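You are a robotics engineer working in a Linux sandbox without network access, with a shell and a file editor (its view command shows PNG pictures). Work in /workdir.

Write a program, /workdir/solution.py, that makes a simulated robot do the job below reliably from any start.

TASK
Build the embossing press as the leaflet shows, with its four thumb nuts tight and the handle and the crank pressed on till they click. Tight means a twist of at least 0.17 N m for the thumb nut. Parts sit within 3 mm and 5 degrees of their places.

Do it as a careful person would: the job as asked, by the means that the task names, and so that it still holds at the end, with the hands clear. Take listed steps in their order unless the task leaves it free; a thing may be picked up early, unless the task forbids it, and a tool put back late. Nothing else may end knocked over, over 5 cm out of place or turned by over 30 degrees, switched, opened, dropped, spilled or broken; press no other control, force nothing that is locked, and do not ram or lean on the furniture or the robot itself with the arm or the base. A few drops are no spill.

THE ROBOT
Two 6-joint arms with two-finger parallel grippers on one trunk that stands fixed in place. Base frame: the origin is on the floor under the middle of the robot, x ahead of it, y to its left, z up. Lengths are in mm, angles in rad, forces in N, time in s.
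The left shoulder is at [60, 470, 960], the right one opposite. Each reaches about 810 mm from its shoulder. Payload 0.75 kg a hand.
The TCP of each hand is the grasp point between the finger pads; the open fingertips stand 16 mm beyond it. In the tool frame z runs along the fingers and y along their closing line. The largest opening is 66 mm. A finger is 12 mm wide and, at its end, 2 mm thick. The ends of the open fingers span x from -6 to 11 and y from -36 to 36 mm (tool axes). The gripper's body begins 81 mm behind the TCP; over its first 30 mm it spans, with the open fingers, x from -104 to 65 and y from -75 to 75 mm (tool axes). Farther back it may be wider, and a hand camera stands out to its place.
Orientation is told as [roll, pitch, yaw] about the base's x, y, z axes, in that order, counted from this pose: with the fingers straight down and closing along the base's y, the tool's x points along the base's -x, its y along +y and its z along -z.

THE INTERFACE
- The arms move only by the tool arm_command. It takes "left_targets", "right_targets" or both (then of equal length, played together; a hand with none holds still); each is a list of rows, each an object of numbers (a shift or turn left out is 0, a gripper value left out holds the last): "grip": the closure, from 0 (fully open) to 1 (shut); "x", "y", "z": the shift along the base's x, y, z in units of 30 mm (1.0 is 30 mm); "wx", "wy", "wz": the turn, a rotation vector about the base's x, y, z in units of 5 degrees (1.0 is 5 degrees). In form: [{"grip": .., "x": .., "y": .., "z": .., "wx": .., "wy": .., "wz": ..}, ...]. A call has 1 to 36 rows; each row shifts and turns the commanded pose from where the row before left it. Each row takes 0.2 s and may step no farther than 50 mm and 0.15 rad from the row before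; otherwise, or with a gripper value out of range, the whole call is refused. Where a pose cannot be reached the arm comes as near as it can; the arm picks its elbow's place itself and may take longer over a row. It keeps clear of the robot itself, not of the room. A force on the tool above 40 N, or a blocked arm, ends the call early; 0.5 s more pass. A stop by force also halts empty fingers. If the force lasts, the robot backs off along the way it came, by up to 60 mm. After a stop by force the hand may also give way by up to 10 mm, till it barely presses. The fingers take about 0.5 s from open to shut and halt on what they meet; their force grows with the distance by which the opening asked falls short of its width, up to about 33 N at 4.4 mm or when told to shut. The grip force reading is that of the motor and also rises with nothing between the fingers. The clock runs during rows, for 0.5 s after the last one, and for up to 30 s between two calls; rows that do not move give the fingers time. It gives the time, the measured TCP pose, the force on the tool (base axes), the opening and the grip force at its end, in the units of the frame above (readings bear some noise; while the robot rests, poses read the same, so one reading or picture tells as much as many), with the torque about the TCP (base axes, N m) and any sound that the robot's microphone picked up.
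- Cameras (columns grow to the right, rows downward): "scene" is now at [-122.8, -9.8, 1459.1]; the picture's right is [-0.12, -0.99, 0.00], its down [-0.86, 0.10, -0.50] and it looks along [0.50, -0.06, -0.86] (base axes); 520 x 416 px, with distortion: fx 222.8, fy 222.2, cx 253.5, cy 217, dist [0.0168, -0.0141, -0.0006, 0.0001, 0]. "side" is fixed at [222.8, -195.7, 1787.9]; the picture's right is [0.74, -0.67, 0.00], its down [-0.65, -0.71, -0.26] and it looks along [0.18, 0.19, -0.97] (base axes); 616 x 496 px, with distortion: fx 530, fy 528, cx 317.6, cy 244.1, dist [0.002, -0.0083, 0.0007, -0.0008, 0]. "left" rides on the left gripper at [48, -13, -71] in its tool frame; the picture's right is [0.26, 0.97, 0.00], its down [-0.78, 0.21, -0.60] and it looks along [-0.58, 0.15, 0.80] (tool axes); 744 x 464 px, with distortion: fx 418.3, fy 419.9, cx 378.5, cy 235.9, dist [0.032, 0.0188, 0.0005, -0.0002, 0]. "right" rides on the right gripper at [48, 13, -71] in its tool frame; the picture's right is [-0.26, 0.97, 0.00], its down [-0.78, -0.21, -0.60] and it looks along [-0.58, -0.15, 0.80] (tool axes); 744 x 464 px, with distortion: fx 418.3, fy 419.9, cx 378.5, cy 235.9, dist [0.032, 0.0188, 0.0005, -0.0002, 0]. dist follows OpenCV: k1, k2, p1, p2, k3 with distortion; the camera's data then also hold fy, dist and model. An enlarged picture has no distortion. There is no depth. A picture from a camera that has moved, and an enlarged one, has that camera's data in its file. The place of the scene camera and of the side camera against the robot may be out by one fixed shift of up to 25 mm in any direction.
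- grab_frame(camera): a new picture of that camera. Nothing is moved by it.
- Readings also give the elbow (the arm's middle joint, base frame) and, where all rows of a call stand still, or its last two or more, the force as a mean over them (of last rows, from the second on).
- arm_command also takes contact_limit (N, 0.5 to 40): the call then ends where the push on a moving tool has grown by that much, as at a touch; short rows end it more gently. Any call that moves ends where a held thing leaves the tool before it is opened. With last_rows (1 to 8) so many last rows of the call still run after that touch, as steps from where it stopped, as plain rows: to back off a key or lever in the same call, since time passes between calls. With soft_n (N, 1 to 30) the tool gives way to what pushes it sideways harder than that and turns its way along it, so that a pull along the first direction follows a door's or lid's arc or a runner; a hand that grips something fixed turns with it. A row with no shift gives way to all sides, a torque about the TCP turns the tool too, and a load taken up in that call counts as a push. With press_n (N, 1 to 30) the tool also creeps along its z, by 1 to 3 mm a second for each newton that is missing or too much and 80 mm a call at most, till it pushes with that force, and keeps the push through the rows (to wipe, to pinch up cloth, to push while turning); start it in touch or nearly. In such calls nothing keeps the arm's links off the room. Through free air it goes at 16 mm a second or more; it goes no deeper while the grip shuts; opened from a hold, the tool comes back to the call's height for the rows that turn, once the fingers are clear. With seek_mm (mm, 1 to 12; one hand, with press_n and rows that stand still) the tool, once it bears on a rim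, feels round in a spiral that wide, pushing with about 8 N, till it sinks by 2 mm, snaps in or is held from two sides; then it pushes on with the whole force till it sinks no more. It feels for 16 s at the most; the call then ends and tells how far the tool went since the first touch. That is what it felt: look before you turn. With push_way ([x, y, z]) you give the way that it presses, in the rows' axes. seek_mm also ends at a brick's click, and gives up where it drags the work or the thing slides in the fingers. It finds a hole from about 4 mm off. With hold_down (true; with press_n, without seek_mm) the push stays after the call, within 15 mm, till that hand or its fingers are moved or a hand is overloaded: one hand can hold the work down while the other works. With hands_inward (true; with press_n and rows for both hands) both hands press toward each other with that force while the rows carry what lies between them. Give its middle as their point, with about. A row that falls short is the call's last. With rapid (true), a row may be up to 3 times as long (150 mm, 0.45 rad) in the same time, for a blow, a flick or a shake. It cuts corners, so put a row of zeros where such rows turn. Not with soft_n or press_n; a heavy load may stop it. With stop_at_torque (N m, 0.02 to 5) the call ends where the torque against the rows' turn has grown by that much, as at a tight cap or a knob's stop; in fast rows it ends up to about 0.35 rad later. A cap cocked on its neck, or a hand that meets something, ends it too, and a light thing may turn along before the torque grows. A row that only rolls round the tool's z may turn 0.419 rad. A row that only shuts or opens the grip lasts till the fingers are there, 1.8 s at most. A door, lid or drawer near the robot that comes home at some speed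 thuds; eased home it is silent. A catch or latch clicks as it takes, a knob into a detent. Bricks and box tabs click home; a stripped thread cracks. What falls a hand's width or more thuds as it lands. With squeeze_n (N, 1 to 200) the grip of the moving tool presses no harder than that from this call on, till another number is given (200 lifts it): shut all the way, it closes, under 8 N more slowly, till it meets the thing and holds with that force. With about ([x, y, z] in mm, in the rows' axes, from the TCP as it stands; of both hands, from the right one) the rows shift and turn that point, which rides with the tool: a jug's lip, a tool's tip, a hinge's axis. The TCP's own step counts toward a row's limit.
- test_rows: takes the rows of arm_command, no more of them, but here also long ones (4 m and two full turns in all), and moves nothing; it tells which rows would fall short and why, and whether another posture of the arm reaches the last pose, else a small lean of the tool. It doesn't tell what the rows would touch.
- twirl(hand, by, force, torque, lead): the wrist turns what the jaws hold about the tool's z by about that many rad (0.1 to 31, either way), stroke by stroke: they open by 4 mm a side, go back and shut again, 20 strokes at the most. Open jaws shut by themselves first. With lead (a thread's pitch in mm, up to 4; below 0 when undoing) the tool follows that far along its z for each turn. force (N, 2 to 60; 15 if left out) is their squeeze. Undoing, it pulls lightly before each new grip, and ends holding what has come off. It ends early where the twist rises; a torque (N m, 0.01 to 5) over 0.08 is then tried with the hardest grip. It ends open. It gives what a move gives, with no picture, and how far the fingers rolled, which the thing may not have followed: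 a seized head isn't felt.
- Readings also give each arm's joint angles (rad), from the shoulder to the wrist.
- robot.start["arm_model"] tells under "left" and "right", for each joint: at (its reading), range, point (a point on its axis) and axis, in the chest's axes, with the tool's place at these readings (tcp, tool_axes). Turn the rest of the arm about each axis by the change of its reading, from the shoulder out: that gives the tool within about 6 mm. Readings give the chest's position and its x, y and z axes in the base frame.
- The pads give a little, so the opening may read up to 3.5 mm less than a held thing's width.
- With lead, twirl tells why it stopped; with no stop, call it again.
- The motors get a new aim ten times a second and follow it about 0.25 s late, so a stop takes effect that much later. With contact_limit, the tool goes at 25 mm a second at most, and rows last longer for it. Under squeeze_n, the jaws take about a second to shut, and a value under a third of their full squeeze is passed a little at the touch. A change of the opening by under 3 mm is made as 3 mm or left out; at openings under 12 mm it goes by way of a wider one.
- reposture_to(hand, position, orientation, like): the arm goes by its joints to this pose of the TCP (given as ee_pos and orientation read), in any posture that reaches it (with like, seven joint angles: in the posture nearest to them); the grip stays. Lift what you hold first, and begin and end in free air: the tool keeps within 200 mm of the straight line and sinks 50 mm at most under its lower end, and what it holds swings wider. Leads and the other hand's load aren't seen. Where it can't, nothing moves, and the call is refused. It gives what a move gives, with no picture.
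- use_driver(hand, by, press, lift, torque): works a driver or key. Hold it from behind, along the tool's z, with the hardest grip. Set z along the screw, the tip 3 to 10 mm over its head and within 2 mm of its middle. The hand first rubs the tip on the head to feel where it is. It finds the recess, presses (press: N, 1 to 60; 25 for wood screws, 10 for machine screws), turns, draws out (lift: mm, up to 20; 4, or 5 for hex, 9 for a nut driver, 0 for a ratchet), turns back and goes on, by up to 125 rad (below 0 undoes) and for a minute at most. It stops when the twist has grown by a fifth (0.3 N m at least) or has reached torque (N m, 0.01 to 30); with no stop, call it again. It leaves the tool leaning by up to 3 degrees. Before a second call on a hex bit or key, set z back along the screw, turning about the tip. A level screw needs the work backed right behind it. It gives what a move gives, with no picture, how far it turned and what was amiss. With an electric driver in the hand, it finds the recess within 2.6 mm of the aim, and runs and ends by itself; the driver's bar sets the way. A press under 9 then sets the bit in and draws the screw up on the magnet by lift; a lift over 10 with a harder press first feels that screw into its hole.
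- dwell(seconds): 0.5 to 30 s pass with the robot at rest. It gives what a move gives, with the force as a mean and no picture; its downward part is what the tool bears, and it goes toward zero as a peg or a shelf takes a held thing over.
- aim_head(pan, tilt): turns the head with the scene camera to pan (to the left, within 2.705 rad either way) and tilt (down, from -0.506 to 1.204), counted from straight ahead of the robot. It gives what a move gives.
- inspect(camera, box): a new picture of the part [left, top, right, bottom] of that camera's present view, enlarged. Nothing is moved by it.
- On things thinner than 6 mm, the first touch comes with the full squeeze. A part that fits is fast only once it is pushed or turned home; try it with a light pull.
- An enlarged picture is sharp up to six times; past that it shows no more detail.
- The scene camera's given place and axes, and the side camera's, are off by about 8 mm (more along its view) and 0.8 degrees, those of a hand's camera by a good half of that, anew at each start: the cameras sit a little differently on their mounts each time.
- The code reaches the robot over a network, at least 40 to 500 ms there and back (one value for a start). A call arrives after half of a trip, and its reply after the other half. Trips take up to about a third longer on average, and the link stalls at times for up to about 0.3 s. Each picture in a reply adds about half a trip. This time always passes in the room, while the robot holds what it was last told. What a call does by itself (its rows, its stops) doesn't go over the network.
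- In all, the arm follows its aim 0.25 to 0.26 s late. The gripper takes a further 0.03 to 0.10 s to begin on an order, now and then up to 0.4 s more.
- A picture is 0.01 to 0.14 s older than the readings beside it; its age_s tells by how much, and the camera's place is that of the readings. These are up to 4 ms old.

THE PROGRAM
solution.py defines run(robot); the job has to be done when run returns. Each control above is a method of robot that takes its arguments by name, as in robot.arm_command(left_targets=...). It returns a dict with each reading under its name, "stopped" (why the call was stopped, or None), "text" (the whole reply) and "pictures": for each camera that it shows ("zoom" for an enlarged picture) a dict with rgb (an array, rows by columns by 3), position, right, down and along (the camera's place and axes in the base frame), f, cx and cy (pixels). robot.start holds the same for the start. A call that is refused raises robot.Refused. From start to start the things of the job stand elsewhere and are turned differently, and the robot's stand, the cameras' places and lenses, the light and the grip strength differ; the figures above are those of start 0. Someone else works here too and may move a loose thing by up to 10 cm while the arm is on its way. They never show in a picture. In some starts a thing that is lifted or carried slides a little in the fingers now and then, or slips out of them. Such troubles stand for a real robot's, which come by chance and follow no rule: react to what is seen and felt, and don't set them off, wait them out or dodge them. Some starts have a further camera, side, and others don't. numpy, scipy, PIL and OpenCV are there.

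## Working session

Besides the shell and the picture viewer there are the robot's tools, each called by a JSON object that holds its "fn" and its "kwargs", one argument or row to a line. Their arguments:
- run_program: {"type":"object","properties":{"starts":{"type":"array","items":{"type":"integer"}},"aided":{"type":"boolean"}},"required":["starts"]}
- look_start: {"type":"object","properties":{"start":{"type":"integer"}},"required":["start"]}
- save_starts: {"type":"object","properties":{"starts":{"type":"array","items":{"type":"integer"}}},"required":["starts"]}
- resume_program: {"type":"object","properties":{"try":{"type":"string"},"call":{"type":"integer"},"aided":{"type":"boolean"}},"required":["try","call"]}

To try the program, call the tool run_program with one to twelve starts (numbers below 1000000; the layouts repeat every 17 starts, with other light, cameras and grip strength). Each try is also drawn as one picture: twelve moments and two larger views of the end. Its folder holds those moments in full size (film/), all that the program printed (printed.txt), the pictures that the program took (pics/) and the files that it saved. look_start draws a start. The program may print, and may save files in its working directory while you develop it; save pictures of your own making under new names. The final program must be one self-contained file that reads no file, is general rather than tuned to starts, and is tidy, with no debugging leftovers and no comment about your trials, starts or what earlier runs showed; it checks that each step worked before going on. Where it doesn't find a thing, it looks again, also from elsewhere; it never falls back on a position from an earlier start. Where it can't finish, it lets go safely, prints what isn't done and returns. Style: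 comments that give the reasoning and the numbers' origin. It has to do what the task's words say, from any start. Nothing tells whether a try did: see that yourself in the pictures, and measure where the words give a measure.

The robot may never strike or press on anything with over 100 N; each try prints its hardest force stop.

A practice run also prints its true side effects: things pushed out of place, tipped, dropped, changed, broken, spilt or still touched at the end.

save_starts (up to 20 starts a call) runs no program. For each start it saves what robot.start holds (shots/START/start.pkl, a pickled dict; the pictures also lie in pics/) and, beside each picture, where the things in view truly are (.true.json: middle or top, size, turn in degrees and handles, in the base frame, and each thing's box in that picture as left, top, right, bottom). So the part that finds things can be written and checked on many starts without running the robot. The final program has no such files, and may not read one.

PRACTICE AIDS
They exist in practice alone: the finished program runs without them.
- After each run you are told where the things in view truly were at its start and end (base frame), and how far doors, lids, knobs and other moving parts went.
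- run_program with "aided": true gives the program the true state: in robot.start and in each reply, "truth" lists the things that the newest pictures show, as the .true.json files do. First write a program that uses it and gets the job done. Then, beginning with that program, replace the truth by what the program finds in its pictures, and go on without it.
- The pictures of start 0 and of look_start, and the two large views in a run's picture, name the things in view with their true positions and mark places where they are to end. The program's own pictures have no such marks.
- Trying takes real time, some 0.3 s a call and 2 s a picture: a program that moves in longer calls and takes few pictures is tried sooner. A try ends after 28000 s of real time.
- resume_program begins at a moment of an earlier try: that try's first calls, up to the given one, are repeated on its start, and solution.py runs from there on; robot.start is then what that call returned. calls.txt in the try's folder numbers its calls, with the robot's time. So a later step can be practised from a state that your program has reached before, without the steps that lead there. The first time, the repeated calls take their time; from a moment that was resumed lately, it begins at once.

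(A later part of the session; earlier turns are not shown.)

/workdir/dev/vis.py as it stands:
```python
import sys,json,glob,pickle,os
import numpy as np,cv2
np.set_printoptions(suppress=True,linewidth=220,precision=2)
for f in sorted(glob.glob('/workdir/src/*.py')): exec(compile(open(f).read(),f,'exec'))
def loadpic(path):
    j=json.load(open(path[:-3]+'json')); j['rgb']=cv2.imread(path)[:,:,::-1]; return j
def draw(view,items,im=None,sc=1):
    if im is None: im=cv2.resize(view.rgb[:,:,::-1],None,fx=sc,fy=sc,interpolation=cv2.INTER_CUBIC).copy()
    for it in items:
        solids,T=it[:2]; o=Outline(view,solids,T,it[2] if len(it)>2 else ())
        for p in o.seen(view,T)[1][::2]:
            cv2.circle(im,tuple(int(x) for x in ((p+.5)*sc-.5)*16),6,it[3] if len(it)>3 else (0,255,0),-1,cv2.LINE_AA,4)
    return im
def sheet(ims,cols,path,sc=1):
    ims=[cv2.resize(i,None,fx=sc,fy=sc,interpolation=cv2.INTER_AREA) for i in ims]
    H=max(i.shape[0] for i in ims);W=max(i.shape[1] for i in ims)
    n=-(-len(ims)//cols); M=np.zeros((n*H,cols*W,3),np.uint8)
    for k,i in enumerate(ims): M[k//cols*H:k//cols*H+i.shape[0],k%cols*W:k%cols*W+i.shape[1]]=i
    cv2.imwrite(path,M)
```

```bash
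cd /workdir && cat src/l_fit.py src/m_job.py
```

```text
# ----------------------------------------------------------------------------------------------
# Fitting a part. The fits have about 0.7 mm of play, so both hands' cameras watch: the holding
# hand's from behind the part, the other's from the side.
# ----------------------------------------------------------------------------------------------

OVERTRAVEL = 3.0        # the arm gives about 1 mm a newton, so this is a light push
ROLLS = [turn(X * angle * DEG) for angle in (0, -20, 20, -40, 40, -60, 60)]


class Seat:
    """Where a part belongs: at an offset from one guide, or midway between two. It comes in against
    the way, meets the guides at the entry height, and is let go short of home by up to the slack."""

    def __init__(self, kind, guides, offset, entry, short=0.0, slack=2.0, way=Z, facing=ORIGIN):
        self.kind, self.guides, self.offset, self.entry = kind, guides, np.array(offset, float), entry
        self.short, self.slack, self.way, self.facing = short, slack, way, facing
        self.part, self.snaps = None, kind in ("handle", "crank")

    def at(self, height):
        mouths = np.array([apply(guide.T, self.offset + self.way * self.entry) for guide in self.guides])
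        along = mouths[-1] - mouths[0] + 1e-3 * self.guides[0].T[:3, 0]
        return flat_pose(*mouths.mean(0), np.arctan2(along[1], along[0])) @ pose(self.way * (height - self.entry))

    @property
    def outward(self):
        return self.at(0)[:3, :3] @ self.way

    @property
    def hover(self):
        """A height at which the part is clear of the whole press."""
        bottom = apply(self.at(0), corners_of(SHAPES[self.kind]))[:, 2].min()
        return 14 + (TABLE + STUD_TOP - bottom if self.way is Z else self.entry + 6)

    @property
    def height(self):
        return (self.part.T - self.at(0))[:3, 3] @ self.outward

    @property
    def tilt(self):
        if "roller" in self.kind:
            return abs(self.part.T[2, 0])
        return np.arccos(min(self.part.T[:3, :3] @ self.way @ self.outward, 1))

    def astray(self, T):
        """How far the part's holes and guiding edges, some way out from its middle, are beside those of pose T."""
        keys = 0.7 * corners_of(self.part.solids) * (1 - self.way) * (self.way is Z)
        return norm(np.cross(apply(T, keys) - apply(self.part.T, keys), self.outward)).max()


class Fitter(Bench):
    def study(self, arm, seat, *moves):
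        """Look at the seat and its part with both hands' cameras. Tells whether the part was seen."""
        marks = list(dict.fromkeys([self.base, *seat.guides]))
        for mark in marks:
            self.belief.unsettle(mark, NUDGED / 4)
        self.belief.unsettle(seat.part, moves[0])
        region = np.r_[seat.part.corners, apply(seat.at(seat.entry / 2), corners_of(seat.part.solids))]
        anchored = seen = False
        for view in (arm.other.camera.look(region, 25), arm.camera.look()):
            for mark in marks:
                anchored |= self.see(view, mark, *[STILL, SHOVED][:2 - anchored], mover=self.base)
            seen |= self.see(view, seat.part, STILL, *moves[1:])
        if not anchored:
            self.check_base(arm.other, STILL, SHOVED)
        return seen

    def stand_by(self, arm, seat, tools):
        """Bring the other hand's camera to bear on the seat, clear of the poses that this arm will take."""
        arm.busy = True
        self.watch(arm.other, seat.at(seat.entry)[:3, 3], [seat.part, *seat.guides],
                   facing=seat.at(0)[:3, :3] @ seat.facing, shun=arm.postures(np.array(tools))[0])
        arm.busy = False

    def insert(self, arm, seat, turned):
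        part, beside = seat.part, np.eye(4)

        def goal(height):
            return seat.at(height) @ beside @ turned @ inv(part.local)

        def look():
            if not self.study(arm, seat, *SLIPS):
                raise Trouble(f"the {part.kind} doesn't show in the fingers")

        def centre(height, within):
            for _ in range(8):
                arm.slide(goal(height), pitch=5, free=height > seat.entry)
                if seat.astray(goal(height) @ part.local) < within and arm.miss(goal(height)) < 0.8 + within:
                    break

        self.travel(arm, goal(seat.hover))
        self.stand_by(arm, seat, [goal(0), backed(goal(0), 60)])
        look()
        if hand_room(self.obstacles(part), goal(seat.short), arm.opening + 2) < -4:
            raise Trouble(f"the {part.kind} has slid in the fingers")
        if seat.hover > seat.entry + 20:
            centre(seat.hover - 6, 1.5)
            centre(seat.entry + 8, 1.5)
            look()
        height, end = seat.entry + 4, seat.short or -OVERTRAVEL
        for snags in range(8):
            centre(height, 0.45)
            look()
            if seat.astray(goal(height) @ part.local) > 0.6:
                centre(height, 0.45)
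            # A part that has snagged shows as a lag of the arm; further in, rubbing adds to that.
            for height, lag in zip(np.r_[np.arange(height - 10, end + 2, -12), end], [3.5] + [5.5] * 9):
                arm.slide(goal(height), pitch=2.5, free=False)
                if seat.height > height + lag:
                    break
            look()
            if seat.height < seat.short + seat.slack and seat.tilt < 5 * DEG:
                return
            height = seat.height + 4
            arm.slide(shifted(arm.T, 4 * seat.outward), pitch=2.5, free=False)
            # If looking again doesn't help, the pictures mislead: feel round in a widening spiral.
            beside = pose(rot(seat.way * 2.4 * snags) @ Y * 0.45 * np.sqrt(snags))
        raise Trouble(f"the {part.kind} doesn't go in")

    def sits(self, arm, seat, *moves):
        """Whether the part, which has been let go at its seat, is in it."""
        if not self.study(arm, seat, *moves):
            self.lose(seat.part)
        aside = norm(np.cross((seat.part.T - seat.at(0))[:3, 3], seat.outward))
        return seat.height < (seat.entry - 1.5 if seat.snaps else 1.5) and seat.tilt < (8 if seat.snaps else 4) * DEG and aside < 2.5

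    def mount(self, seat):
        """Bring a part into its seat, from wherever an earlier attempt has left it."""
        self.find_lost("base")
        if seat.part and (seat.part.lost or seat.part.holder is self.base):
            arm = min(self.arms, key=lambda a: norm(a.chain.shoulder - seat.at(0)[:3, 3]))
            if seat.part.holder is not self.base:
                self.belief.put(seat.part, seat.at(0), NUDGED, self.base)
            seat.part.lost = False
            self.look_down(arm, seat.part.middle, 220, self.chance.uniform(-1, 1))
            self.stand_by(arm, seat, [arm.T])
            with suppress(Trouble):
                if self.sits(arm, seat, SLIPS[0], spread(1, 4, 5, 3), spread(4, seat.entry / 2, 10, 8)):
                    return
        self.find_lost(seat.kind)
        parts = [arm.held for arm in self.arms if arm.held] or [seat.part]
        if parts == [None]:
            parts = [part for part in self.of_kind(seat.kind) if part.holder is None]
        likes = ROLLS if "roller" in seat.kind else LIKE.get(seat.kind, [np.eye(4)])
        goals = [Halt(seat.at(seat.short) @ like, seat.outward * (seat.hover - seat.short), spare=2) for like in likes]
        arm, halt = self.fetch(parts, goals)
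        seat.part = arm.held
        self.insert(arm, seat, likes[goals.index(halt)])
        self.belief.put(seat.part, seat.at(seat.height * seat.snaps), spread(0.6, 0.2, 0.3, 0.8), self.base)
        self.let_go(arm)
        if not self.sits(arm, seat, SLIPS[0] * 9 * seat.snaps, spread(1, 4, 5, 3)):
            raise Trouble(f"the {seat.kind} doesn't sit")

    def recover(self):
        """After a setback: take the strain off, note a part that has fallen, and draw the hands clear."""
        for arm in self.arms:
            arm.busy, part = False, arm.held
            with suppress(Trouble):
                arm.relax()
                if part and arm.opening < 5:
                    self.belief.put(part, part.T, SHOVED)
                    part.lost, arm.held = True, None
                if arm.held:
                    self.lift(arm, self.base.T[:3, 0] if part.kind == "crank" and part.middle[2] > TABLE + 22 else Z)
                elif arm.opening < WIDEST - 5:
                    self.let_go(arm)

    def persist(self, step, *arguments):
        for self.setbacks in range(8):
            with suppress(Trouble):
                return step(*arguments)
            self.recover()
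        return step(*arguments)


# ----------------------------------------------------------------------------------------------
# The job.
# ----------------------------------------------------------------------------------------------

BRIDGE_TOP, THREAD_START, LEAD = 97.0, 102.7, 1.0      # a nut slides down to the thread, then takes 5.7 turns
TIGHT = 0.27            # N m over the twist of a running nut: the task's 0.17, and the reading's error twice
RUNNING_SQUEEZE = 15    # N; the fingers slip round a nut at about 0.2 N m with it
NUT_STEP = 7.5 * DEG
WRIST_ON_AXIS = -1.0    # degrees of lean that put the wrist over the pads, so that only the last joint turns


def pokes(opening, yaws):
    """Tool poses with the fingertips on a face whose normal is z; leaning, their lower corner is at its origin."""
    return [Grasp(ORIGIN, opening, yaw, lean, cost=abs(lean) / 4, pad=np.array([PAD[0] - np.clip(lean / 2, -5, 5), 0, TIP]))
            for yaw in yaws for lean in range(-50, 51, 5)]


class Job(Fitter):
    def stroke(self, seat):
        """The arm that can turn a nut furthest at one go, and its tool's poses for that in the seat's axes."""
        turns = np.array([turn(-Z * NUT_STEP * k) for k in range(96)])
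        obstacles, strokes = self.obstacles(seat.part), []
        for arm, lean in itertools.product(self.arms, (WRIST_ON_AXIS, -8, 8, -16, 16, -24, 24, -32, 32, -40, 40)):
            tools = turns @ Grasp((0, 0, 6.5 + abs(lean) / 15), 0, 0, lean).T
            q, room = arm.postures(np.array([seat.at(-6), seat.at(30)])[:, None] @ tools)
            good = (room.min(0) > 0.15) & (np.abs(np.diff(q[0], axis=0, prepend=q[0, :1])).max(1) < 0.5)
            for k in np.flatnonzero(good):
                good[k] = hand_room(obstacles, seat.at(-5) @ tools[k], 33) > 0.5
            for run in np.split(np.arange(96), np.flatnonzero(~good)):
                if len(run) > 8:
                    strokes.append((len(run) - abs(lean) / 2 + 4 * self.setbacks * self.chance.random(), arm, tools[run[1:]]))
        if not strokes:
            raise Trouble("no arm can turn the nut")
        return max(strokes, key=lambda stroke: stroke[0])[1:]

    def screw_down(self, seat):
        """Run the nut down with a light grip till it stops, then turn it on in small steps with the
        full grip till the wrist's torque shows that it is tight."""
        if self.setbacks:
            self.mount(seat)
        nut, (arm, tools) = seat.part, self.stroke(seat)
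        self.travel(arm, within_reach(arm, self.standoff(arm, seat.at(seat.height) @ tools[0])), WIDEST)
        self.stand_by(arm, seat, seat.at(0) @ tools[::4])
        self.sits(arm, seat, SLIPS[0])
        running, snug = [], False
        for _ in range(6 + int(400 / len(tools))):
            start = seat.at(max(seat.height, BRIDGE_TOP - THREAD_START))
            arm.slide(start @ tools[0], pitch=5, opening=35)
            arm.settle(start @ tools[0], 0.8)
            arm.grip(0, FULL_SQUEEZE if snug else RUNNING_SQUEEZE)
            if not 20 < arm.opening < 26:
                raise Trouble("the fingers missed the nut")
            angles = np.arange(1, 20) * 2 * DEG if snug else np.arange(1, len(tools)) * NUT_STEP
            path = arm.postures(np.array([start @ flat_pose(0, 0, -LEAD * a / (2 * np.pi), -a) @ tools[0] for a in angles]), arm.q)[0]
            width, proving, tight = arm.opening, snug, False
            for piece in np.array_split(np.arange(len(path)), len(path) if proving else len(path) // 6 + 1):
                arm.play(path[piece], free=False)
                running += [arm.twist][:len(running) < 10]
                twist = arm.twist - np.clip(np.median(running), -0.05, 0.1)
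                tight, snug = proving and twist > TIGHT, twist > 0.1 or arm.opening > width + 0.6
                if tight or (snug and not proving) or arm.opening < 20:
                    break
            arm.relax()
            arm.grip(35)
            height = max(seat.height - LEAD * angles[piece[-1]] / (2 * np.pi), BRIDGE_TOP - THREAD_START)
            nut.local = shifted(nut.local, Z * (height - seat.height))
            snug |= height == BRIDGE_TOP - THREAD_START and not proving
            if tight:
                self.let_go(arm)
                self.sits(arm, seat, SLIPS[0], spread(0.2, 3, 1, 1))
                if seat.height < BRIDGE_TOP - THREAD_START + 1.5:
                    return
                raise Trouble("the nut binds before it is down")
            arm.play([*path[:piece[-1]][::-1], arm.postures(start @ tools[0], arm.q)[0]])
            view = arm.other.camera.look(self.base.corners)
            self.see(view, self.base, NUDGED, SHOVED)
        raise Trouble("the nut doesn't get tight")

    def poke_for(self, arms, face, grasps, shun=()):
        """The best arm and pose to press on a face with, clear of the given balls."""
        obstacles, off = self.obstacles(), face @ pose(4 * Z)
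        costs = self.holding_costs(np.array([face, face @ pose(25 * Z)]), np.array([g.T for g in grasps]))
        costs += np.array([g.cost for g in grasps]) + self.chance.random(len(grasps)) * min(self.setbacks, 3)
        for side, index in zip(*np.unravel_index(np.argsort(costs, axis=None), costs.shape)):
            arm, grasp = self.arms[side], grasps[index]
            if (arm in arms and costs[side, index] < np.inf and hand_room(obstacles, off @ grasp.T, grasp.width) > 2.5
                    and all(apart(balls(arm, arm.postures(face @ grasp.T)[0]), other) > 20 for other in shun)):
                return arm, grasp
        raise Trouble("no hand can press there")

    def press(self, arm, part, face, grasp, forces):
        """Set the fingertips on a face of the part, and press ever harder till it clicks."""
        self.travel(arm, self.standoff(arm, part.T @ face @ grasp.T), WIDEST)
        view = arm.camera.look()
        self.see(view, self.base, NUDGED, SHOVED)
        self.see(view, part, SLIPS[0])
        arm.grip(grasp.width, FULL_SQUEEZE)
        clicks, face = arm.clicks, part.T @ face
        arm.slide(face @ pose(12 * Z) @ grasp.T, pitch=6)
        arm.settle(face @ pose(5 * Z) @ grasp.T, 1)
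        arm.slide(face @ pose(-Z) @ grasp.T, pitch=2, free=False)
        q = arm.postures(face @ pose(-2 * Z) @ grasp.T, arm.q)[0]
        for force in forces:
            if arm.clicks == clicks:
                arm.play([q], free=False, push=-force * face[:3, 2])

    def ease_off(self, arm):
        arm.relax()
        arm.slide(within_reach(arm, self.standoff(arm, arm.T)), pitch=6, free=False)
        arm.grip(WIDEST)

    def snap_on(self, seat, face, grasps, clicks, bridge):
        """Mount the handle or the crank and press it home. A level push would shift the press, so
        the other hand holds that down meanwhile."""
        def clicked():
            return sum(arm.clicks for arm in self.arms) > clicks

        self.mount(seat)
        if clicked():
            return
        arm, grasp = self.poke_for(self.arms, seat.part.T @ face, grasps)
        other = arm.other
        if seat.way is X:
            top, shun = pose((-15, 0, 8)), [balls(arm, arm.postures(seat.part.T @ face @ grasp.T)[0])]
            self.press(other, bridge, top, self.poke_for([other], bridge.T @ top, pokes(0, range(0, 360, 15)), shun)[1], (8, 15, 22))
            other.busy = True
        self.press(arm, seat.part, face, grasp, range(3, 37, 3))        # the task gives 5 to 25 N
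        self.ease_off(arm)
        if other.busy:
            other.busy = False
            self.ease_off(other)
        self.belief.unsettle(self.base, NUDGED)
        self.belief.unsettle(seat.part, SLIPS[1] / 4)
        if not clicked():
            raise Trouble(f"the {seat.kind} doesn't click")

    def steps(self):
        """The leaflet's steps in their order; each is named before it is done."""
        def mounted(*seats):
            for seat in seats:
                self.persist(self.mount, seat)
            return [seat.part for seat in seats]

        def in_frames(kind, z, **options):
            return mounted(*[Seat(kind, [frame], Z * z, FRAME_HEIGHT - z, **options) for frame in frames])

        def on_base(kind, places, z, top, **options):
            return [Seat(kind, [self.base], (x, y, z), top - z, **options) for x, y in places]

        yield "the base"
        self.survey()
        for step in (self.calibrate, self.clear_bench, self.set_base):
            self.persist(step)
        yield "the side frames"
        frames = mounted(*on_base("frame", [(a * STUD_X, 0) for a in SIDES], PLATE_TOP, STUD_TOP))
        for roller_, z in (("steel roller", SILL), ("brass roller", SILL + BLOCK_HEIGHT)):
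            yield f"the {roller_} with its blocks"
            mounted(Seat(roller_, in_frames("block", z), Z * AXLE, 19, facing=Y))   # its body meets the blocks first
        yield "the pads"
        in_frames("pad", SILL + 2 * BLOCK_HEIGHT, short=4, slack=2.8)       # the brass roller stops the fingers
        yield "the guard and the feed plates"
        mounted(*on_base("guard", [(GUARD_X + 0.5, 0)], PLATE_TOP, PIN_TOP))
        mounted(*on_base("feed plate", [(0, b * FEED_Y) for b in SIDES], PLATE_TOP, PIN_TOP, short=2, slack=2.8))
        yield "the bridge"
        bridge, = mounted(*on_base("bridge", [(0, 0)], PLATE_TOP + FRAME_HEIGHT, STUD_TOP))
        yield "the thumb nuts"
        for seat in on_base("nut", [(a * STUD_X, a * b * STUD_Y) for b, a in PAIRS], THREAD_START, STUD_TOP):    # crosswise
            mounted(seat)
            self.persist(self.screw_down, seat)
        yield "the crank"
        self.persist(self.snap_on, Seat("crank", self.of_kind("steel roller"), X * 85, 14, slack=7, way=X, facing=Z),
                     pose(X * 20.2, rot(Y * np.pi / 2)), pokes(0, range(0, 360, 15)), sum(a.clicks for a in self.arms), bridge)
        yield "the handle"
        self.persist(self.snap_on, Seat("handle", [bridge], Z * 8, 6.5, slack=4),
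                     pose(Z * 31), pokes(36, (90, 270)), sum(a.clicks for a in self.arms), bridge)

    def finish(self):
        """Set down what a hand still holds, and take both hands away."""
        self.recover()
        for arm in self.arms:
            with suppress(Trouble):
                if arm.held:
                    obstacles, grip = self.obstacles(arm.held), inv(arm.held.local)
                    spots = self.spots(arm.held)
                    self.put_down(arm, max(spots, key=lambda s: arm.reaches(s.poses @ grip) * 50
                                           + hand_room(obstacles, s.T @ grip, arm.opening + 8)).T)
            with suppress(Trouble):
                self.park(arm)


def run(robot):
    job, doing = Job(robot), None
    try:
        for doing in job.steps():
            print("next:", doing)
        print("The press is built.")
    except Trouble as trouble:
        print(f"Not done: {doing} and all that follows in the leaflet, because {trouble}.")
    finally:
        job.finish()
```

```bash
cd /workdir && cat dev/hooks.py dev/lg.sh dev/build.py /tmp/ld.py; cat src/k_base.py
```

```text
# ---- dev only: recording, overlays
import pickle, time, os, traceback
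np.set_printoptions(suppress=True, linewidth=200, precision=1)
_LOG = open('log.txt', 'w', buffering=1)
class Rec:
    def __init__(s, r):
        s._r = r; s.start = r.start; s.Refused = r.Refused; s.n = 0; s.t = 0; s.truth = r.start.get('truth'); s.pics = 0
        global REC; REC = s
    def __getattr__(s, name):
        if name.startswith('__'): raise AttributeError(name)
        def f(**k):
            out = getattr(s._r, name)(**k); s.n += 1; s.t = out.get('t', s.t); s.truth = out.get('truth') or s.truth
            s.pics += name in ('inspect', 'grab_frame')
            extra = [l for l in out['text'].split('\n') if not l.startswith(('t:', 'left_', 'right_', 'left joints allow', 'right joints allow', 'chest', 'head', 'stops so'))]
            if name not in ('inspect', 'grab_frame') and (extra or out['stopped']): log('   !', name, out['stopped'], ' | '.join(extra)[:400])
            return out
        return f
    def __getstate__(s): return {}
def log(*a): print('[%d %.0fs]' % (REC.n, REC.t), *a, file=_LOG)
def sd(step): return step / [1, 1, 1, DEG, DEG, DEG]
def overlay(view, items, name):
    im = cv2.LUT(view.rgb[:, :, ::-1].copy(), (255 * (np.arange(256) / 255) ** .75).astype(np.uint8))
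    for solids, T, scr, col in items:
        o = Outline(view, solids, T, scr, most=500)
        if len(o.points):
            for p in o.seen(view, T)[1]: cv2.circle(im, tuple(int(x) for x in p * 16), 10, col, -1, cv2.LINE_AA, 4)
    cv2.putText(im, name, (3, 16), 0, .6, (0, 0, 0), 3); cv2.putText(im, name, (3, 16), 0, .6, (0, 255, 255), 1)
    os.makedirs('o', exist_ok=True); cv2.imwrite('o/' + name.replace(' ', '_') + '.jpg', im)
_fit = Sight.fit
def _fit2(self, view, thing, *a, **k):
    t0 = time.process_time(); f = _fit(self, view, thing, *a, **k); t1 = time.process_time() - t0
    d = np.sqrt(np.diag(self.belief.doubt(thing, view.camera)))
    if not len(f.hits): return f
    log('   fit', view.camera.kind[0], thing.kind, 'q %.2f n %d' % (f.quality, len(f.hits)), 'd', sd(step_between(thing.T, f.T)), 'sd', sd(d), '%.1fs' % t1)
    overlay(view, [(thing.solids, f.T, self.screens(view, thing), (0, 255, 0) if f.quality > .5 else (0, 0, 255))], '%04d %s%s' % (REC.n, thing.kind, self.parts.index(thing) if thing in self.parts else ''))
    return f
Sight.fit = _fit2
NAMES = {'press base': ('base', (-9, 0, 55)), 'side frame': ('frame', (0, 0, 36.5)), 'bronze bearing block': ('block', (0, 0, 14)), 'pressure pad': ('pad', (0, 0, 5)),
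         'plain steel roller': ('steel roller', (5.5, 0, 0)), 'ribbed brass roller': ('brass roller', (-4, 0, 0)), 'feed plate': ('feed plate', (0, 0, 20.5)),
         'gear guard': ('guard', (0, 0, 38)), 'top bridge': ('bridge', (0, 0, 4)), 'thumb nut': ('nut', (0, 0, 7))}
def true_pose(t):
    kind, c = NAMES[t['name']]
    return kind, flat_pose(*t['centre'], (t['yaw'] - 90 * ('roller' in kind)) * DEG) @ pose(-np.array(c))
import sys, types
def _module():
    m = types.ModuleType(__name__); m.__dict__.update(globals()); sys.modules[__name__] = m
def save(S, tag=''):
    _module()
    class P(pickle.Pickler):
        def persistent_id(s, o): return 'robot' if isinstance(o, Rec) else None
    with open('state%d.pkl' % REC.n, 'wb') as f: P(f).dump(S)
    log('SAVED', tag)
def load(path):
    _module()
    class U(pickle.Unpickler):
        def persistent_load(s, p): return REC
        def find_class(s, m, n): return globals()[n] if m == '<run_path>' else super().find_class(m, n)
    REC.n = int(path.split('state')[-1][:-4])
    return U(open(path, 'rb')).load()

def _wrap(cls, name, before=None, after=None):
    old = getattr(cls, name)
    def new(self, *a, **k):
        if before: before(self, *a, **k)
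        r = old(self, *a, **k)
        if after: after(self, r, *a, **k)
        return r
    new.__name__ = name; setattr(cls, name, new)
def pid(S, p): return '%s%d' % (p.kind, S.parts.index(p))
def fr(arm): return 'F%s w%.1f' % (arm.force.round(0), arm.opening)
_wrap(Hands, 'close_on', lambda s, arm, part, g, sw=0: log(' take', pid(s, part), arm.name, 'lean %.0f' % (lean_of(part.T @ g.T) / DEG), 'sw', sw, 'at', part.middle, 'room %.1f' % hand_room(s.obstacles(part), part.T @ g.T, g.width + 9)),
      lambda s, r, arm, part, g, sw=0: log('  shut', 'want %.1f' % g.width, fr(arm), 'miss', sd(step_between(part.T @ g.T, arm.T))))
_wrap(Hands, 'put_down', lambda s, arm, T: log(' put_down', arm.name, T[:3, 3]))
_wrap(Hands, 'let_go', lambda s, arm: log('  let_go', arm.name, fr(arm)))
_wrap(Fitter, 'insert', lambda s, arm, seat, t: log(' insert', arm.name, 'lean %.0f' % (lean_of(seat.at(0) @ t @ inv(seat.part.local)) / DEG)))
def _st(s, r, arm, seat, *m):
    d = apply(inv(seat.at(0)), seat.part.T[:3, 3])
    log('  study', r, 'rel', d.round(2), 'h %.1f tilt %.1f yaw %.1f' % (seat.height, seat.tilt / DEG, wrap(yaw_of(inv(seat.at(0)) @ seat.part.T), np.pi) / DEG), fr(arm))
_wrap(Fitter, 'study', None, _st)
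_wrap(Mover, 'refind', lambda s, p: log(' refind', pid(s, p), p.middle), lambda s, r, p: log('  found', p.middle, 'up', p.T[2, :3]))
_wrap(Mover, 'route', None, lambda s, r, arm, g, o: r[0] > 3 and log('  LACK %.0f' % r[0], arm.name))
def _tv(s, r, arm, goal, opening=None):
    d = arm.postures(goal)[0] - arm.q
    if np.abs(d).max() > 0.04: log('  OFF', arm.name, 'q', arm.q / DEG, 'd', d / DEG, fr(arm))
_wrap(Mover, 'travel', None, _tv)
_wrap(Job, 'stroke', None, lambda s, r, seat: log(' stroke', r[0].name, 'lean %.0f span %.0f' % (lean_of(r[1][0]) / DEG, len(r[1]) * 7.5)))
_wrap(Job, 'press', lambda s, arm, part, face, g, f: log(' press', part.kind, arm.name, 'lean %.0f' % (lean_of(part.T @ face @ g.T) / DEG)))
_wrap(Bench, 'drag', lambda s, arm, g, st: log(' drag', st[:, -1].round(2)), lambda s, r, *a: log('  base', s.base.T[:2, 3], '%.0f' % (yaw_of(s.base.T) / DEG)))
def _pl(arm, r, path, free=True, push=ORIGIN, **o):
    log('     mv', arm.name[0], len(path), 'free' * bool(free), push if norm(push) else '', sd(step_between(arm.pose_at(path[-1]), arm.T)), fr(arm), 'tw %.2f' % arm.twist)
_wrap(Arm, 'play', None, _pl)
_wrap(Survey, 'search', None, lambda s, r, view, kind, *a, **k: r and log('   search', kind, ['%.2f@%s' % (f[0], f[1][:2, 3].round(0)) for f in r]))
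_wrap(Mover, 'survey', None, lambda s, r: log(' lost', [p.kind for p in s.parts if p.lost], 'base', s.base.T[:3, 3], '%.0f' % (yaw_of(s.base.T) / DEG)))
RESUME = STOP = None; MAXSET = 4; SKIP = ()
class Stop(Exception): pass
def _persist(self, step, *a):
    k = self.count; self.count += 1
    seat = a[0] if a and isinstance(a[0], Seat) else None
    if k < self.done:
        if seat: seat.part = self.seated[k]
        return
    if STOP is not None and k >= STOP: save(self, k); raise Stop()
    if k in SKIP: return
    log('== STEP', k, step.__name__, seat and seat.kind, 'cpu %.0f' % time.process_time()); save(self, k)
    for self.setbacks in range(MAXSET + 1):
        try:
            step(*a); break
        except Trouble as e:
            log('!! TROUBLE', e, '@', '>'.join('%s' % f.name for f in traceback.extract_tb(e.__traceback__)[1:] if f.name != 'new'))
            if self.setbacks == MAXSET: raise
        self.recover()
    self.done = k + 1; self.seated[k] = seat and seat.part
Fitter.persist = _persist
def run(robot):
    robot = Rec(robot); job = None
    try:
        if RESUME:
            job = load(RESUME); Mover.survey = lambda s: None
        else:
            job = Job(robot); job.done, job.seated = 0, {}
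        job.count = 0
        try:
            for doing in job.steps(): pass
            log('== DONE cpu %.0f' % time.process_time()); print('built')
        except Trouble as e: log('== FAILED', e); print('FAILED', doing, e)
        save(job, 'end'); job.finish()
    except Stop: pass
    except Exception: log(traceback.format_exc()); print('CRASH')
#!/bin/bash
# lg.sh RUN [level 0..3] [from call] [to call] [lines] : 0 steps+troubles, 1 +actions, 2 +fits, 3 +moves
for d in /workdir/runs/$1*; do echo "#### $(basename $d)"; awk -v L=${2:-1} -v A=${3:-0} -v B=${4:-999999} '{n=substr($1,2)+0; if($1~/^\[[0-9]/ && (n<A||n>B)) next; if(L<3&&/ mv /) next; if(L<2&&(/ fit /&&!/q 0\.[0-5]/||/ search /)) next; if(L<1&&$1~/^\[[0-9]/&&!/TROUBLE|DONE|FAILED| ! |OFF/) next; if(/SAVED/) next; print}' $d/log.txt | sed 's/ sd .*//; s/  */ /g; s/\[ /[/g; s/\. / /g; s/\.\]/]/g; s/ \]/]/g' | cut -c1-190 | tail -n ${5:-60}; done
import sys,glob,re
# build.py [file.py | NAME=value ...] : src/*.py (+ extras) -> solution.py
open('/workdir/solution.py','w').write('def run(robot):\n    raise RuntimeError("build failed")\n')
s=''.join(open(f).read() for f in sorted(glob.glob('/workdir/src/*.py')))
for f in sys.argv[1:]: s+='\n\n'+(f+'\n' if '=' in f else open(f).read())
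compile(s,'built','exec'); open('/workdir/solution.py','w').write(s); print(s.count('\n'),'lines')
import os,sys,glob
os.chdir('/tmp')
exec(open('/workdir/dev/vis.py').read()); exec(open('/workdir/dev/hooks.py').read())
class B: start={}; Refused=Exception
Rec(B)


# ----------------------------------------------------------------------------------------------
# Setting the base where both arms reach all of it. It is too heavy to lift, so it is drawn along
# by a stud and follows like a trailer. Places on the table are complex numbers here.
# ----------------------------------------------------------------------------------------------

STUDS = [complex(a * STUD_X, b * STUD_Y) for a, b in PAIRS]
FOOT = np.array([complex(x, y) for x in np.linspace(-102, 84, 11) for y in np.linspace(-62, 62, 8)
                 if x in (-102, 84) or abs(y) == 62])
HANDIEST = 345 + 10j        # midway between the arms, and as near to them as the robot's deck allows the hands


def trail(stud, angle, run):
    """Where the base goes (places and headings, in its own axes) on an arc of that turn and length.
    Friction acts at about 60 mm from the plate's middle, so the point that can't go sideways lies
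    60 ** 2 / r behind the middle when the stud is r ahead of it."""
    middle, shares = FOOT.mean(), np.linspace(0, 1, 7)
    ahead = (stud - middle) / abs(stud - middle)
    axle = middle - ahead * 60 ** 2 / abs(stud - middle)
    headings = np.exp(1j * angle * shares)
    chords = run * shares * np.sinc(angle * shares / (2 * np.pi)) * np.sqrt(headings)
    return axle + ahead * chords - axle * headings, headings


def on_top(place, heading):
    return flat_pose(place.real, place.imag, TABLE, np.angle(heading))


DRAGS = list(itertools.product(STUDS, np.arange(-80, 81, 10) * DEG, range(-120, 121, 20)))
TRAILS = np.array([trail(*drag) for drag in DRAGS])


def stud_grasps(stud):
    grasps = [Grasp((stud.real, stud.imag, z), 6, yaw, lean, cost=z / 15)
              for z in (36, 56) for yaw in range(0, 360, 20) for lean in range(-45, 46, 15)]
    hand, base = fingers(20) + PALM, cloud(SHAPES["base"], 2)
    return [grasp for grasp in grasps if gap(hand, grasp.T, base) > 4]


class Bench(Hands):
    def stand_for_press(self, floor):
        """The handiest free place. The crank's end points at the right shoulder: the arms are stiff
        only along their reach, and so each can also lean as its parts let it."""
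        places = (np.arange(330, 620, 5)[:, None] + 1j * np.arange(-200, 100, 5)).ravel()
        headings = complex(*self.arms[1].chain.shoulder[:2]) - places
        headings /= np.abs(headings)
        feet = places[:, None] + headings[:, None] * FOOT
        best = np.argmin(np.abs(places - HANDIEST) + 10 * np.maximum(18 - floor.room(feet.real, feet.imag).min(1), 0))
        return places[best], headings[best]

    def hold_for(self, index, grasps):
        """The best arm and grasp for a drag, with their cost."""
        poses = np.array([self.base.T @ shifted(on_top(*state), -Z * TABLE) for state in TRAILS[index].T[::2]])
        grips = np.array([grasp.T for grasp in grasps])
        stud = apply(grips[0], PAD)
        pull = unit(apply(inv(poses[0]) @ poses[1], stud) - stud)       # best across the fingers, or the stud rolls out
        costs = self.holding_costs(poses, grips) + [grasp.cost for grasp in grasps] + 6 * (1 - np.abs(grips[:, :3, 1] @ pull))
        side, best = np.unravel_index(costs.argmin(), costs.shape)
        return costs.min(), self.arms[side], grasps[best], poses

    def next_drag(self, floor, goal, facing):
        """The first of up to four drags that bring the base to the goal, by a beam search; None if it is there."""
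        def left(places, headings):
            return np.abs(places - goal) / 10 + np.abs(np.angle(headings / facing)) / (6 * DEG)

        def room(places, headings):
            feet = places[..., None] + headings[..., None] * FOOT
            return floor.room(feet.real, feet.imag).min(-1)

        places, headings = np.array([[complex(*self.base.T[:2, 3])], [np.exp(1j * yaw_of(self.base.T))]])
        best = (left(places, headings)[0] + 0.3 * max(10 - room(places, headings)[0], 0), None)
        studs = np.array([drag[0] for drag in DRAGS])
        efforts = 2 + np.abs(np.diff(TRAILS[:, 0] + TRAILS[:, 1] * studs[:, None])).sum(1) / 150
        grasps, obstacles = {stud: stud_grasps(stud) for stud in STUDS}, self.obstacles(self.base)
        spent, firsts, holds = np.zeros(1), None, {}
        for _ in range(4):
            ends = places[:, None] + headings[:, None] * TRAILS[:, 0, -1], headings[:, None] * TRAILS[:, 1, -1]
            source, drag = np.divmod(np.argsort(spent[:, None] + efforts + left(*ends), axis=None)[:6000], len(DRAGS))
            places, headings = (places[source, None] + headings[source, None] * TRAILS[drag, 0],
                                headings[source, None] * TRAILS[drag, 1])
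            # The base strays from its arc by up to 15 mm, so less room than that costs ever more.
            spent = spent[source] + efforts[drag] + (np.maximum(16 - room(places, headings)[:, 1:], 0) ** 2).mean(1) / 8
            places, headings = places[:, -1], headings[:, -1]
            keep = np.argsort(spent + left(places, headings))[:150]
            if firsts is None:
                for k in keep:
                    cost, arm, grasp, poses = self.hold_for(drag[k], grasps[studs[drag[k]]])
                    holds[drag[k]] = (arm, grasp, TRAILS[drag[k]])
                    spent[k] += 0.3 * cost - 1 if min(hand_room(obstacles, T @ grasp.T, 20) for T in poses) > 8 else np.inf
            firsts = (drag if firsts is None else firsts[source])[keep]
            places, headings, spent = places[keep], headings[keep], spent[keep]
            totals = spent + left(places, headings)
            if totals.min() < best[0]:
                best = (totals.min(), holds[firsts[totals.argmin()]])
        return best[1]

    def drag(self, arm, grasp, states):
        self.close_on(arm, self.base, grasp)
        tools = [self.base.T @ shifted(on_top(*state), -Z * TABLE) @ grasp.T for state in states.T]
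        try:
            for start, goal in zip(tools, tools[1:]):       # the bare base slides at about 5 N
                path = arm.line(arm.postures(start, arm.q)[0], goal, pitch=7, room=-0.1)
                if path:
                    arm.play(path, free=False, push=5 * unit(goal[:3, 3] - start[:3, 3]))
        finally:
            T = arm.T @ inv(grasp.T)
            self.belief.put(self.base, flat_pose(*T[:2, 3], TABLE, yaw_of(T)), spread(6, 0.05, 0.05, 5))
        self.let_go(arm)
        self.look_down(arm, apply(self.base.T, Z * 30), 290)
        self.check_base(arm, NUDGED, spread(15, 0.01, 0.01, 12))

    def clear_bench(self):
        """Move the parts that lie on the table where the base has to pass or to stand."""
        place = self.stand_for_press(Floor(self, self.trays))[0]
        way = [Thing("base", on_top(at, np.exp(1j * yaw))) for yaw in np.arange(0, 360, 30) * DEG
               for at in np.linspace(complex(*self.base.T[:2, 3]), place, 3)]
        swept = [s for thing in way for s in thing.body[:1]]
        for part in sorted(self.parts, key=lambda part: part.holder is None):
            if part.kind in KIT and (part.holder or (self.ground(part.corners)[0] < TABLE + TRAY_FLOOR
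                                                     and gap(swept, np.eye(4), cloud(part.body)) < 10)):
                self.find_lost(part.kind)
                arm, halt = self.fetch([part], self.spots(part, *way))
                self.put_down(arm, halt.T)

    def set_base(self):
        self.find_lost("base")
        for _ in range(10):
            floor = Floor(self, [part for part in self.parts if part not in (self.base, self.table)])
            hold = self.next_drag(floor, *self.stand_for_press(floor))
            if hold is None:
                break
            self.drag(*hold)
```

```bash
cd /workdir && sed -n 1,215p src/c_vision.py; nproc; free -g
```

```text
# ----------------------------------------------------------------------------------------------
# Vision: a shape's edges are projected into a picture and drawn onto the picture's edges.
# ----------------------------------------------------------------------------------------------

# Brightness and two colour differences. A shadow changes only the first, so it weighs less.
TONES = np.array([[0.25, 0.25, 0.25], [1, -1, 0], [0.45, 0.45, -0.9]], np.float32)
# The way in which those three change where a part of each colour ends.
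LEAVING = {"teal": (0, 1, 0), "red": (0, -1, 0), "black": (0.7, 0, 0), "white": (-0.7, 0, 0), "steel": (0, 0, 0),
           "bronze": (0, 0, -0.6), "yellow": (0, 0, -0.8), "brass": (0, 0, -0.8), "wood": (0, 0, -0.5)}


class Pinhole:
    def __init__(self, T, f, centre, size):
        self.T, self.f, self.centre, self.size = T, f, np.array(centre, float), np.array(size)

    @property
    def eye(self):
        return self.T[:3, 3]

    def project(self, points):
        local = (np.asarray(points, float) - self.eye) @ self.T[:3, :3]
        return self.centre + self.f * local[..., :2] / np.maximum(local[..., 2:], 1.0)

    def on_level(self, pixels, z):
        rays = (np.asarray(pixels) - self.centre) / self.f @ self.T[:3, :2].T + self.T[:3, 2]
        return self.eye + rays * (z - self.eye[2]) / np.minimum(rays[..., 2:], -1e-3)

    def inside(self, pixels, border=4):
        return ((pixels > border) & (pixels < self.size - 1 - border)).all(-1)


class View(Pinhole):
    """An enlarged (so undistorted) picture, with the camera's pose as far as it is known."""

    def __init__(self, picture, T):
        super().__init__(T, picture["f"], (picture["cx"], picture["cy"]), picture["rgb"].shape[1::-1])
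        self.rgb = np.ascontiguousarray(picture["rgb"])
        # Changes are taken relative to the level midway across an edge, so that edges in the shade
        # count like lit ones and none is shifted. The 14 grey levels keep the grain of dark areas down.
        smooth = cv2.GaussianBlur(self.rgb.astype(np.float32), (0, 0), 1.0)
        patch = np.ones((11, 11), np.uint8)
        level = cv2.blur((cv2.dilate(smooth, patch) + cv2.erode(smooth, patch)) / 2, (5, 5)) + 14
        self.slopes = [cv2.transform(cv2.Sobel(smooth, cv2.CV_32F, *order, scale=1 / 8) / level, TONES)
                       for order in ((1, 0), (0, 1))]
        self.faint = 1.3 * np.median(norm(self.slopes[0][::3, ::3])) + 0.003      # above the picture's grain
        self._ridges, self._tints = {}, {}

    def ridges(self, cell):
        """For 8 directions, how clearly an edge runs near each cell of that many pixels (0 to 1)."""
        if cell not in self._ridges:
            gx, gy = self.slopes
            xx, xy, yy = (gx * gx).sum(2), (gx * gy).sum(2), (gy * gy).sum(2)
            floor = 3 * np.median(xx + yy)
            maps = []
            for angle in np.arange(8) * np.pi / 8:
                across = np.maximum((xx - yy) * np.cos(2 * angle) + 2 * xy * np.sin(2 * angle) - 0.6 * (xx + yy), 0)
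                clear = (across / (across + 0.4 * (floor + 0.008 ** 2))).astype(np.float32)
                clear = cv2.dilate(cv2.blur(clear, (3, 3)), np.ones((cell | 1, cell | 1), np.uint8))
                maps.append(cv2.GaussianBlur(clear[::cell, ::cell], (0, 0), 0.7))
            self._ridges[cell] = np.array(maps)
        return self._ridges[cell]

    def tint(self, colour):
        """How much each pixel is of that colour, from -1 to 1. The bounds lie between the kit's
        colours as they cluster in hue and saturation; brightness counts against the picture's median."""
        if not self._tints:
            smooth = cv2.GaussianBlur(self.rgb, (0, 0), 0.8).astype(np.float32) / 255
            h, s, v = cv2.split(cv2.cvtColor(smooth, cv2.COLOR_RGB2HSV))
            h, v = wrap(h - 140, 360) + 140, v / np.median(v)
            warm = (np.abs(h - 28) < 8) & (s > 0.3) & (s < 0.72)
            wood = np.clip(np.median(s[warm]), 0.42, 0.62) if warm.mean() > 0.03 else 0.52
            grey, yellow = ramp(s, 0.42, 0.25), ramp(h + 22 * s, 50, 54) * ramp(h, 70, 62) * ramp(s, 0.3, 0.42)
            shaded_teal = ramp(np.abs(h - 125), 85, 65) * ramp(s, 0.1, 0.2) * ramp(v, 0.7, 0.55)    # lit by the wood
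            patch = np.ones((45, 45), np.uint8)     # wider than a small part
            around = np.maximum(cv2.morphologyEx(v, cv2.MORPH_CLOSE, patch), 0.9)
            self._tints = {
                "red": ramp(np.abs(h - 2), 16, 10) * ramp(s, 0.3, 0.5), "yellow": yellow, "brass": yellow,
                "teal": ramp(np.abs(h - 178), 40, 25) * ramp(s, 0.2, 0.32) + shaded_teal,
                "wood": cv2.morphologyEx(ramp(np.abs(h - 28), 11, 7) * ramp(s, 0.27, 0.38), cv2.MORPH_CLOSE, patch),
                "bronze": ramp(h, 10, 16) * ramp(h + 22 * s, 53, 49) * ramp(s, wood + 0.07, wood + 0.19),
                "black": ramp(v / around, 0.62, 0.42) * ramp(s, 0.55, 0.35) * ramp(s * v, 0.24, 0.16),
                "white": grey * ramp(v, 0.95, 1.2), "steel": ramp(s, wood, wood - 0.15)}
        return np.minimum(2 * self._tints[colour] - 1, 1).astype(np.float32)


def ramp(values, zero, one):
    return np.clip((values - zero) / (one - zero), 0, 1)


def camera_pose(picture):
    u, _, vt = np.linalg.svd(np.array([picture["right"], picture["down"], picture["along"]], float).T)
    return pose(picture["position"], u @ vt)


class Outline:
    """The edge samples of a shape at pose T that the view should show."""

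    def __init__(self, view, solids, T, screens=(), most=700):
        edges = np.concatenate([s.edges for s in solids])
        owners = np.concatenate([np.full(len(s.edges), i) for i, s in enumerate(solids)])
        eye = apply(inv(T), view.eye)
        axis, tangent, n1, n2 = (edges[:, i:i + 3] for i in (0, 3, 6, 9))
        sight = unit(eye - axis)
        face1, face2 = (n1 * sight).sum(1), (n2 * sight).sum(1)
        is_round = norm(n1) == 0
        crease = (face1 > 0.05) & (face2 > 0.05)
        outward = unit(np.cross(tangent, sight))
        outward[(outward * (n1 + n2)).sum(1) < 0] *= -1
        points = axis + edges[:, 12:] * np.where(crease[:, None], unit(n1 + n2), outward)
        keep = (is_round | (face1 > 0.05) | (face2 > 0.05)) & (np.abs((tangent * sight).sum(1)) < 0.97)
        keep &= ~(crease & (edges[:, 12] > 0.9))        # a well rounded crease shows no sharp line
        keep &= view.inside(view.project(apply(T, points)))
        index = np.flatnonzero(keep)
        index = index[~hidden(solids, points[index], eye, owners[index])]
        if screens:
            index = index[~hidden(screens, apply(T, points[index]), view.eye, margin=0.2)]
        if len(index) > most:
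            index = index[np.linspace(0, len(index) - 1, most).astype(int)]
        self.points, self.tangents, self.outward = points[index], tangent[index], outward[index]
        self.owners = owners[index]
        self.expected = np.array([LEAVING[s.colour] for s in solids])[self.owners] * ~crease[index, None]

    def seen(self, view, T):
        """World points, their pixels, and the edges' outward normals in the picture."""
        world = apply(T, self.points)
        pixels = view.project(world)
        along = unit(view.project(world + 0.1 * self.tangents @ T[:3, :3].T) - pixels)
        normals = np.c_[-along[:, 1], along[:, 0]]
        out = view.project(world + 0.1 * self.outward @ T[:3, :3].T) - pixels
        normals[(normals * out).sum(1) < 0] *= -1
        return world, pixels, normals


def best_shift(view, pixels, normals, reach, cell):
    """The shift in pixels, within reach, that lays the outline best on edges; and its score."""
    maps = view.ridges(cell)
    n = int(np.ceil(reach / cell))
    padded = np.pad(maps, ((0, 0), (n, n + 1), (n, n + 1)))
    windows = np.lib.stride_tricks.sliding_window_view(padded, (2 * n + 1, 2 * n + 1), axis=(1, 2))
    use = view.inside(pixels, 0)
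    cells = np.round(pixels[use] / cell).astype(int)
    ways = np.round(np.arctan2(normals[use, 1], normals[use, 0]) * 8 / np.pi).astype(int) % 8
    score = windows[ways, cells[:, 1], cells[:, 0]].sum(0) / max(len(pixels), 1)
    rows, columns = np.mgrid[-n:n + 1, -n:n + 1]
    score = score * (1 - 0.12 * (rows ** 2 + columns ** 2) / max(n, 1) ** 2)    # of equals, the nearer
    row, column = np.unravel_index(score.argmax(), score.shape)
    return cell * np.array([column - n, row - n], float), score[row, column]


def edge_candidates(view, pixels, normals, reach, expected):
    """The strongest edges across each sample: their offsets in pixels and their clearness (0 to 1)."""
    offsets = np.arange(-reach - 1, reach + 2)
    along = np.c_[-normals[:, 1], normals[:, 0]]
    change = 0
    for side in (-3, -1, 1, 3):
        line = ((pixels + side * along)[:, None] + offsets[None, :, None] * normals[:, None]).astype(np.float32)
        for slopes, share in zip(view.slopes, normals.T):
            change = change + cv2.remap(slopes, line, None, cv2.INTER_LINEAR) * share[:, None, None] / 4
    plain = norm(change)
    fitting = np.maximum((change * expected[:, None]).sum(2), 0)
    slope = 0.7 * plain + 2.5 * fitting
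    before, here, after = slope[:, :-2], slope[:, 1:-1], slope[:, 2:]
    peaks = np.where((here >= before) & (here > after), here, 0)
    top = np.argsort(-peaks, axis=1)[:, :4]
    before, here, after, peaks, strength = (np.take_along_axis(a, top, 1)
                                            for a in (before, here, after, peaks, plain[:, 1:-1]))
    found = top - reach + np.clip(0.5 * (after - before) / np.maximum(2 * here - before - after, 1e-9), -0.5, 0.5)
    clearness = strength ** 2 / (strength ** 2 + view.faint ** 2) * (peaks / np.maximum(peaks[:, :1], 1e-9)) ** 0.7
    return found, clearness


def pixel_jacobian(view, world, normals, origin):
    """How far each sample moves across its edge, in pixels, for a step of the shape."""
    local = (world - view.eye) @ view.T[:3, :3]
    gradient = np.c_[normals, -(normals * local[:, :2]).sum(1) / local[:, 2]] * view.f / local[:, 2:]
    gradient = gradient @ view.T[:3, :3].T
    return np.c_[gradient, np.cross(world - origin, gradient)]


class Fit:
    """A fitted pose, the information that the picture gave on it, and how well edges were found."""

    def __init__(self, T, information=None, hits=(), owners=()):
        self.T = T
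        self.information = np.zeros((6, 6)) if information is None else information
        self.hits, self.owners = np.asarray(hits), np.asarray(owners)
        self.quality = float(np.sum(hits) / max(len(hits), 25))


def refine(view, solids, T, prior, cov, screens=(), doubt=None):
    """Robust Gauss-Newton from T, held toward the prior pose with its covariance.

    Each sample weighs the edges near it by how far the doubt about the pose lets it stray. The
    doubt shrinks from round to round, so the clear edges decide first and the crowded ones later.
    """
    stiffness = np.linalg.inv(cov)
    doubt = cov if doubt is None else doubt
    for rounds in (4, 4, 4):
        outline = Outline(view, solids, T, screens)
        count = len(outline.points)
        if count < 12:
            return Fit(T)
        world, start, normals = outline.seen(view, T)
        J = pixel_jacobian(view, world, normals, T[:3, 3])
        reach = int(np.clip(2 * np.sqrt(((J @ doubt) * J).sum(1).max()) + 3, 5, 36))
        found, clearness = edge_candidates(view, start, normals, reach, outline.expected)
        # Neighbouring samples share their errors, so all of them together count as 40 at most.
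        trust = min(1.0, 40 / count)
        for _ in range(rounds):
            world = apply(T, outline.points)
            J = pixel_jacobian(view, world, normals, T[:3, 3])
            slack = 0.8 + 0.1 * view.f / norm(world - view.eye)[:, None]     # the shapes are good to 0.1 mm
            width2 = np.minimum(((J @ doubt) * J).sum(1), reach ** 2 / 2)[:, None] + slack ** 2
2
               total        used        free      shared  buff/cache   available
Mem:               3           0           3           0           0           3
Swap:              0           0           0
```

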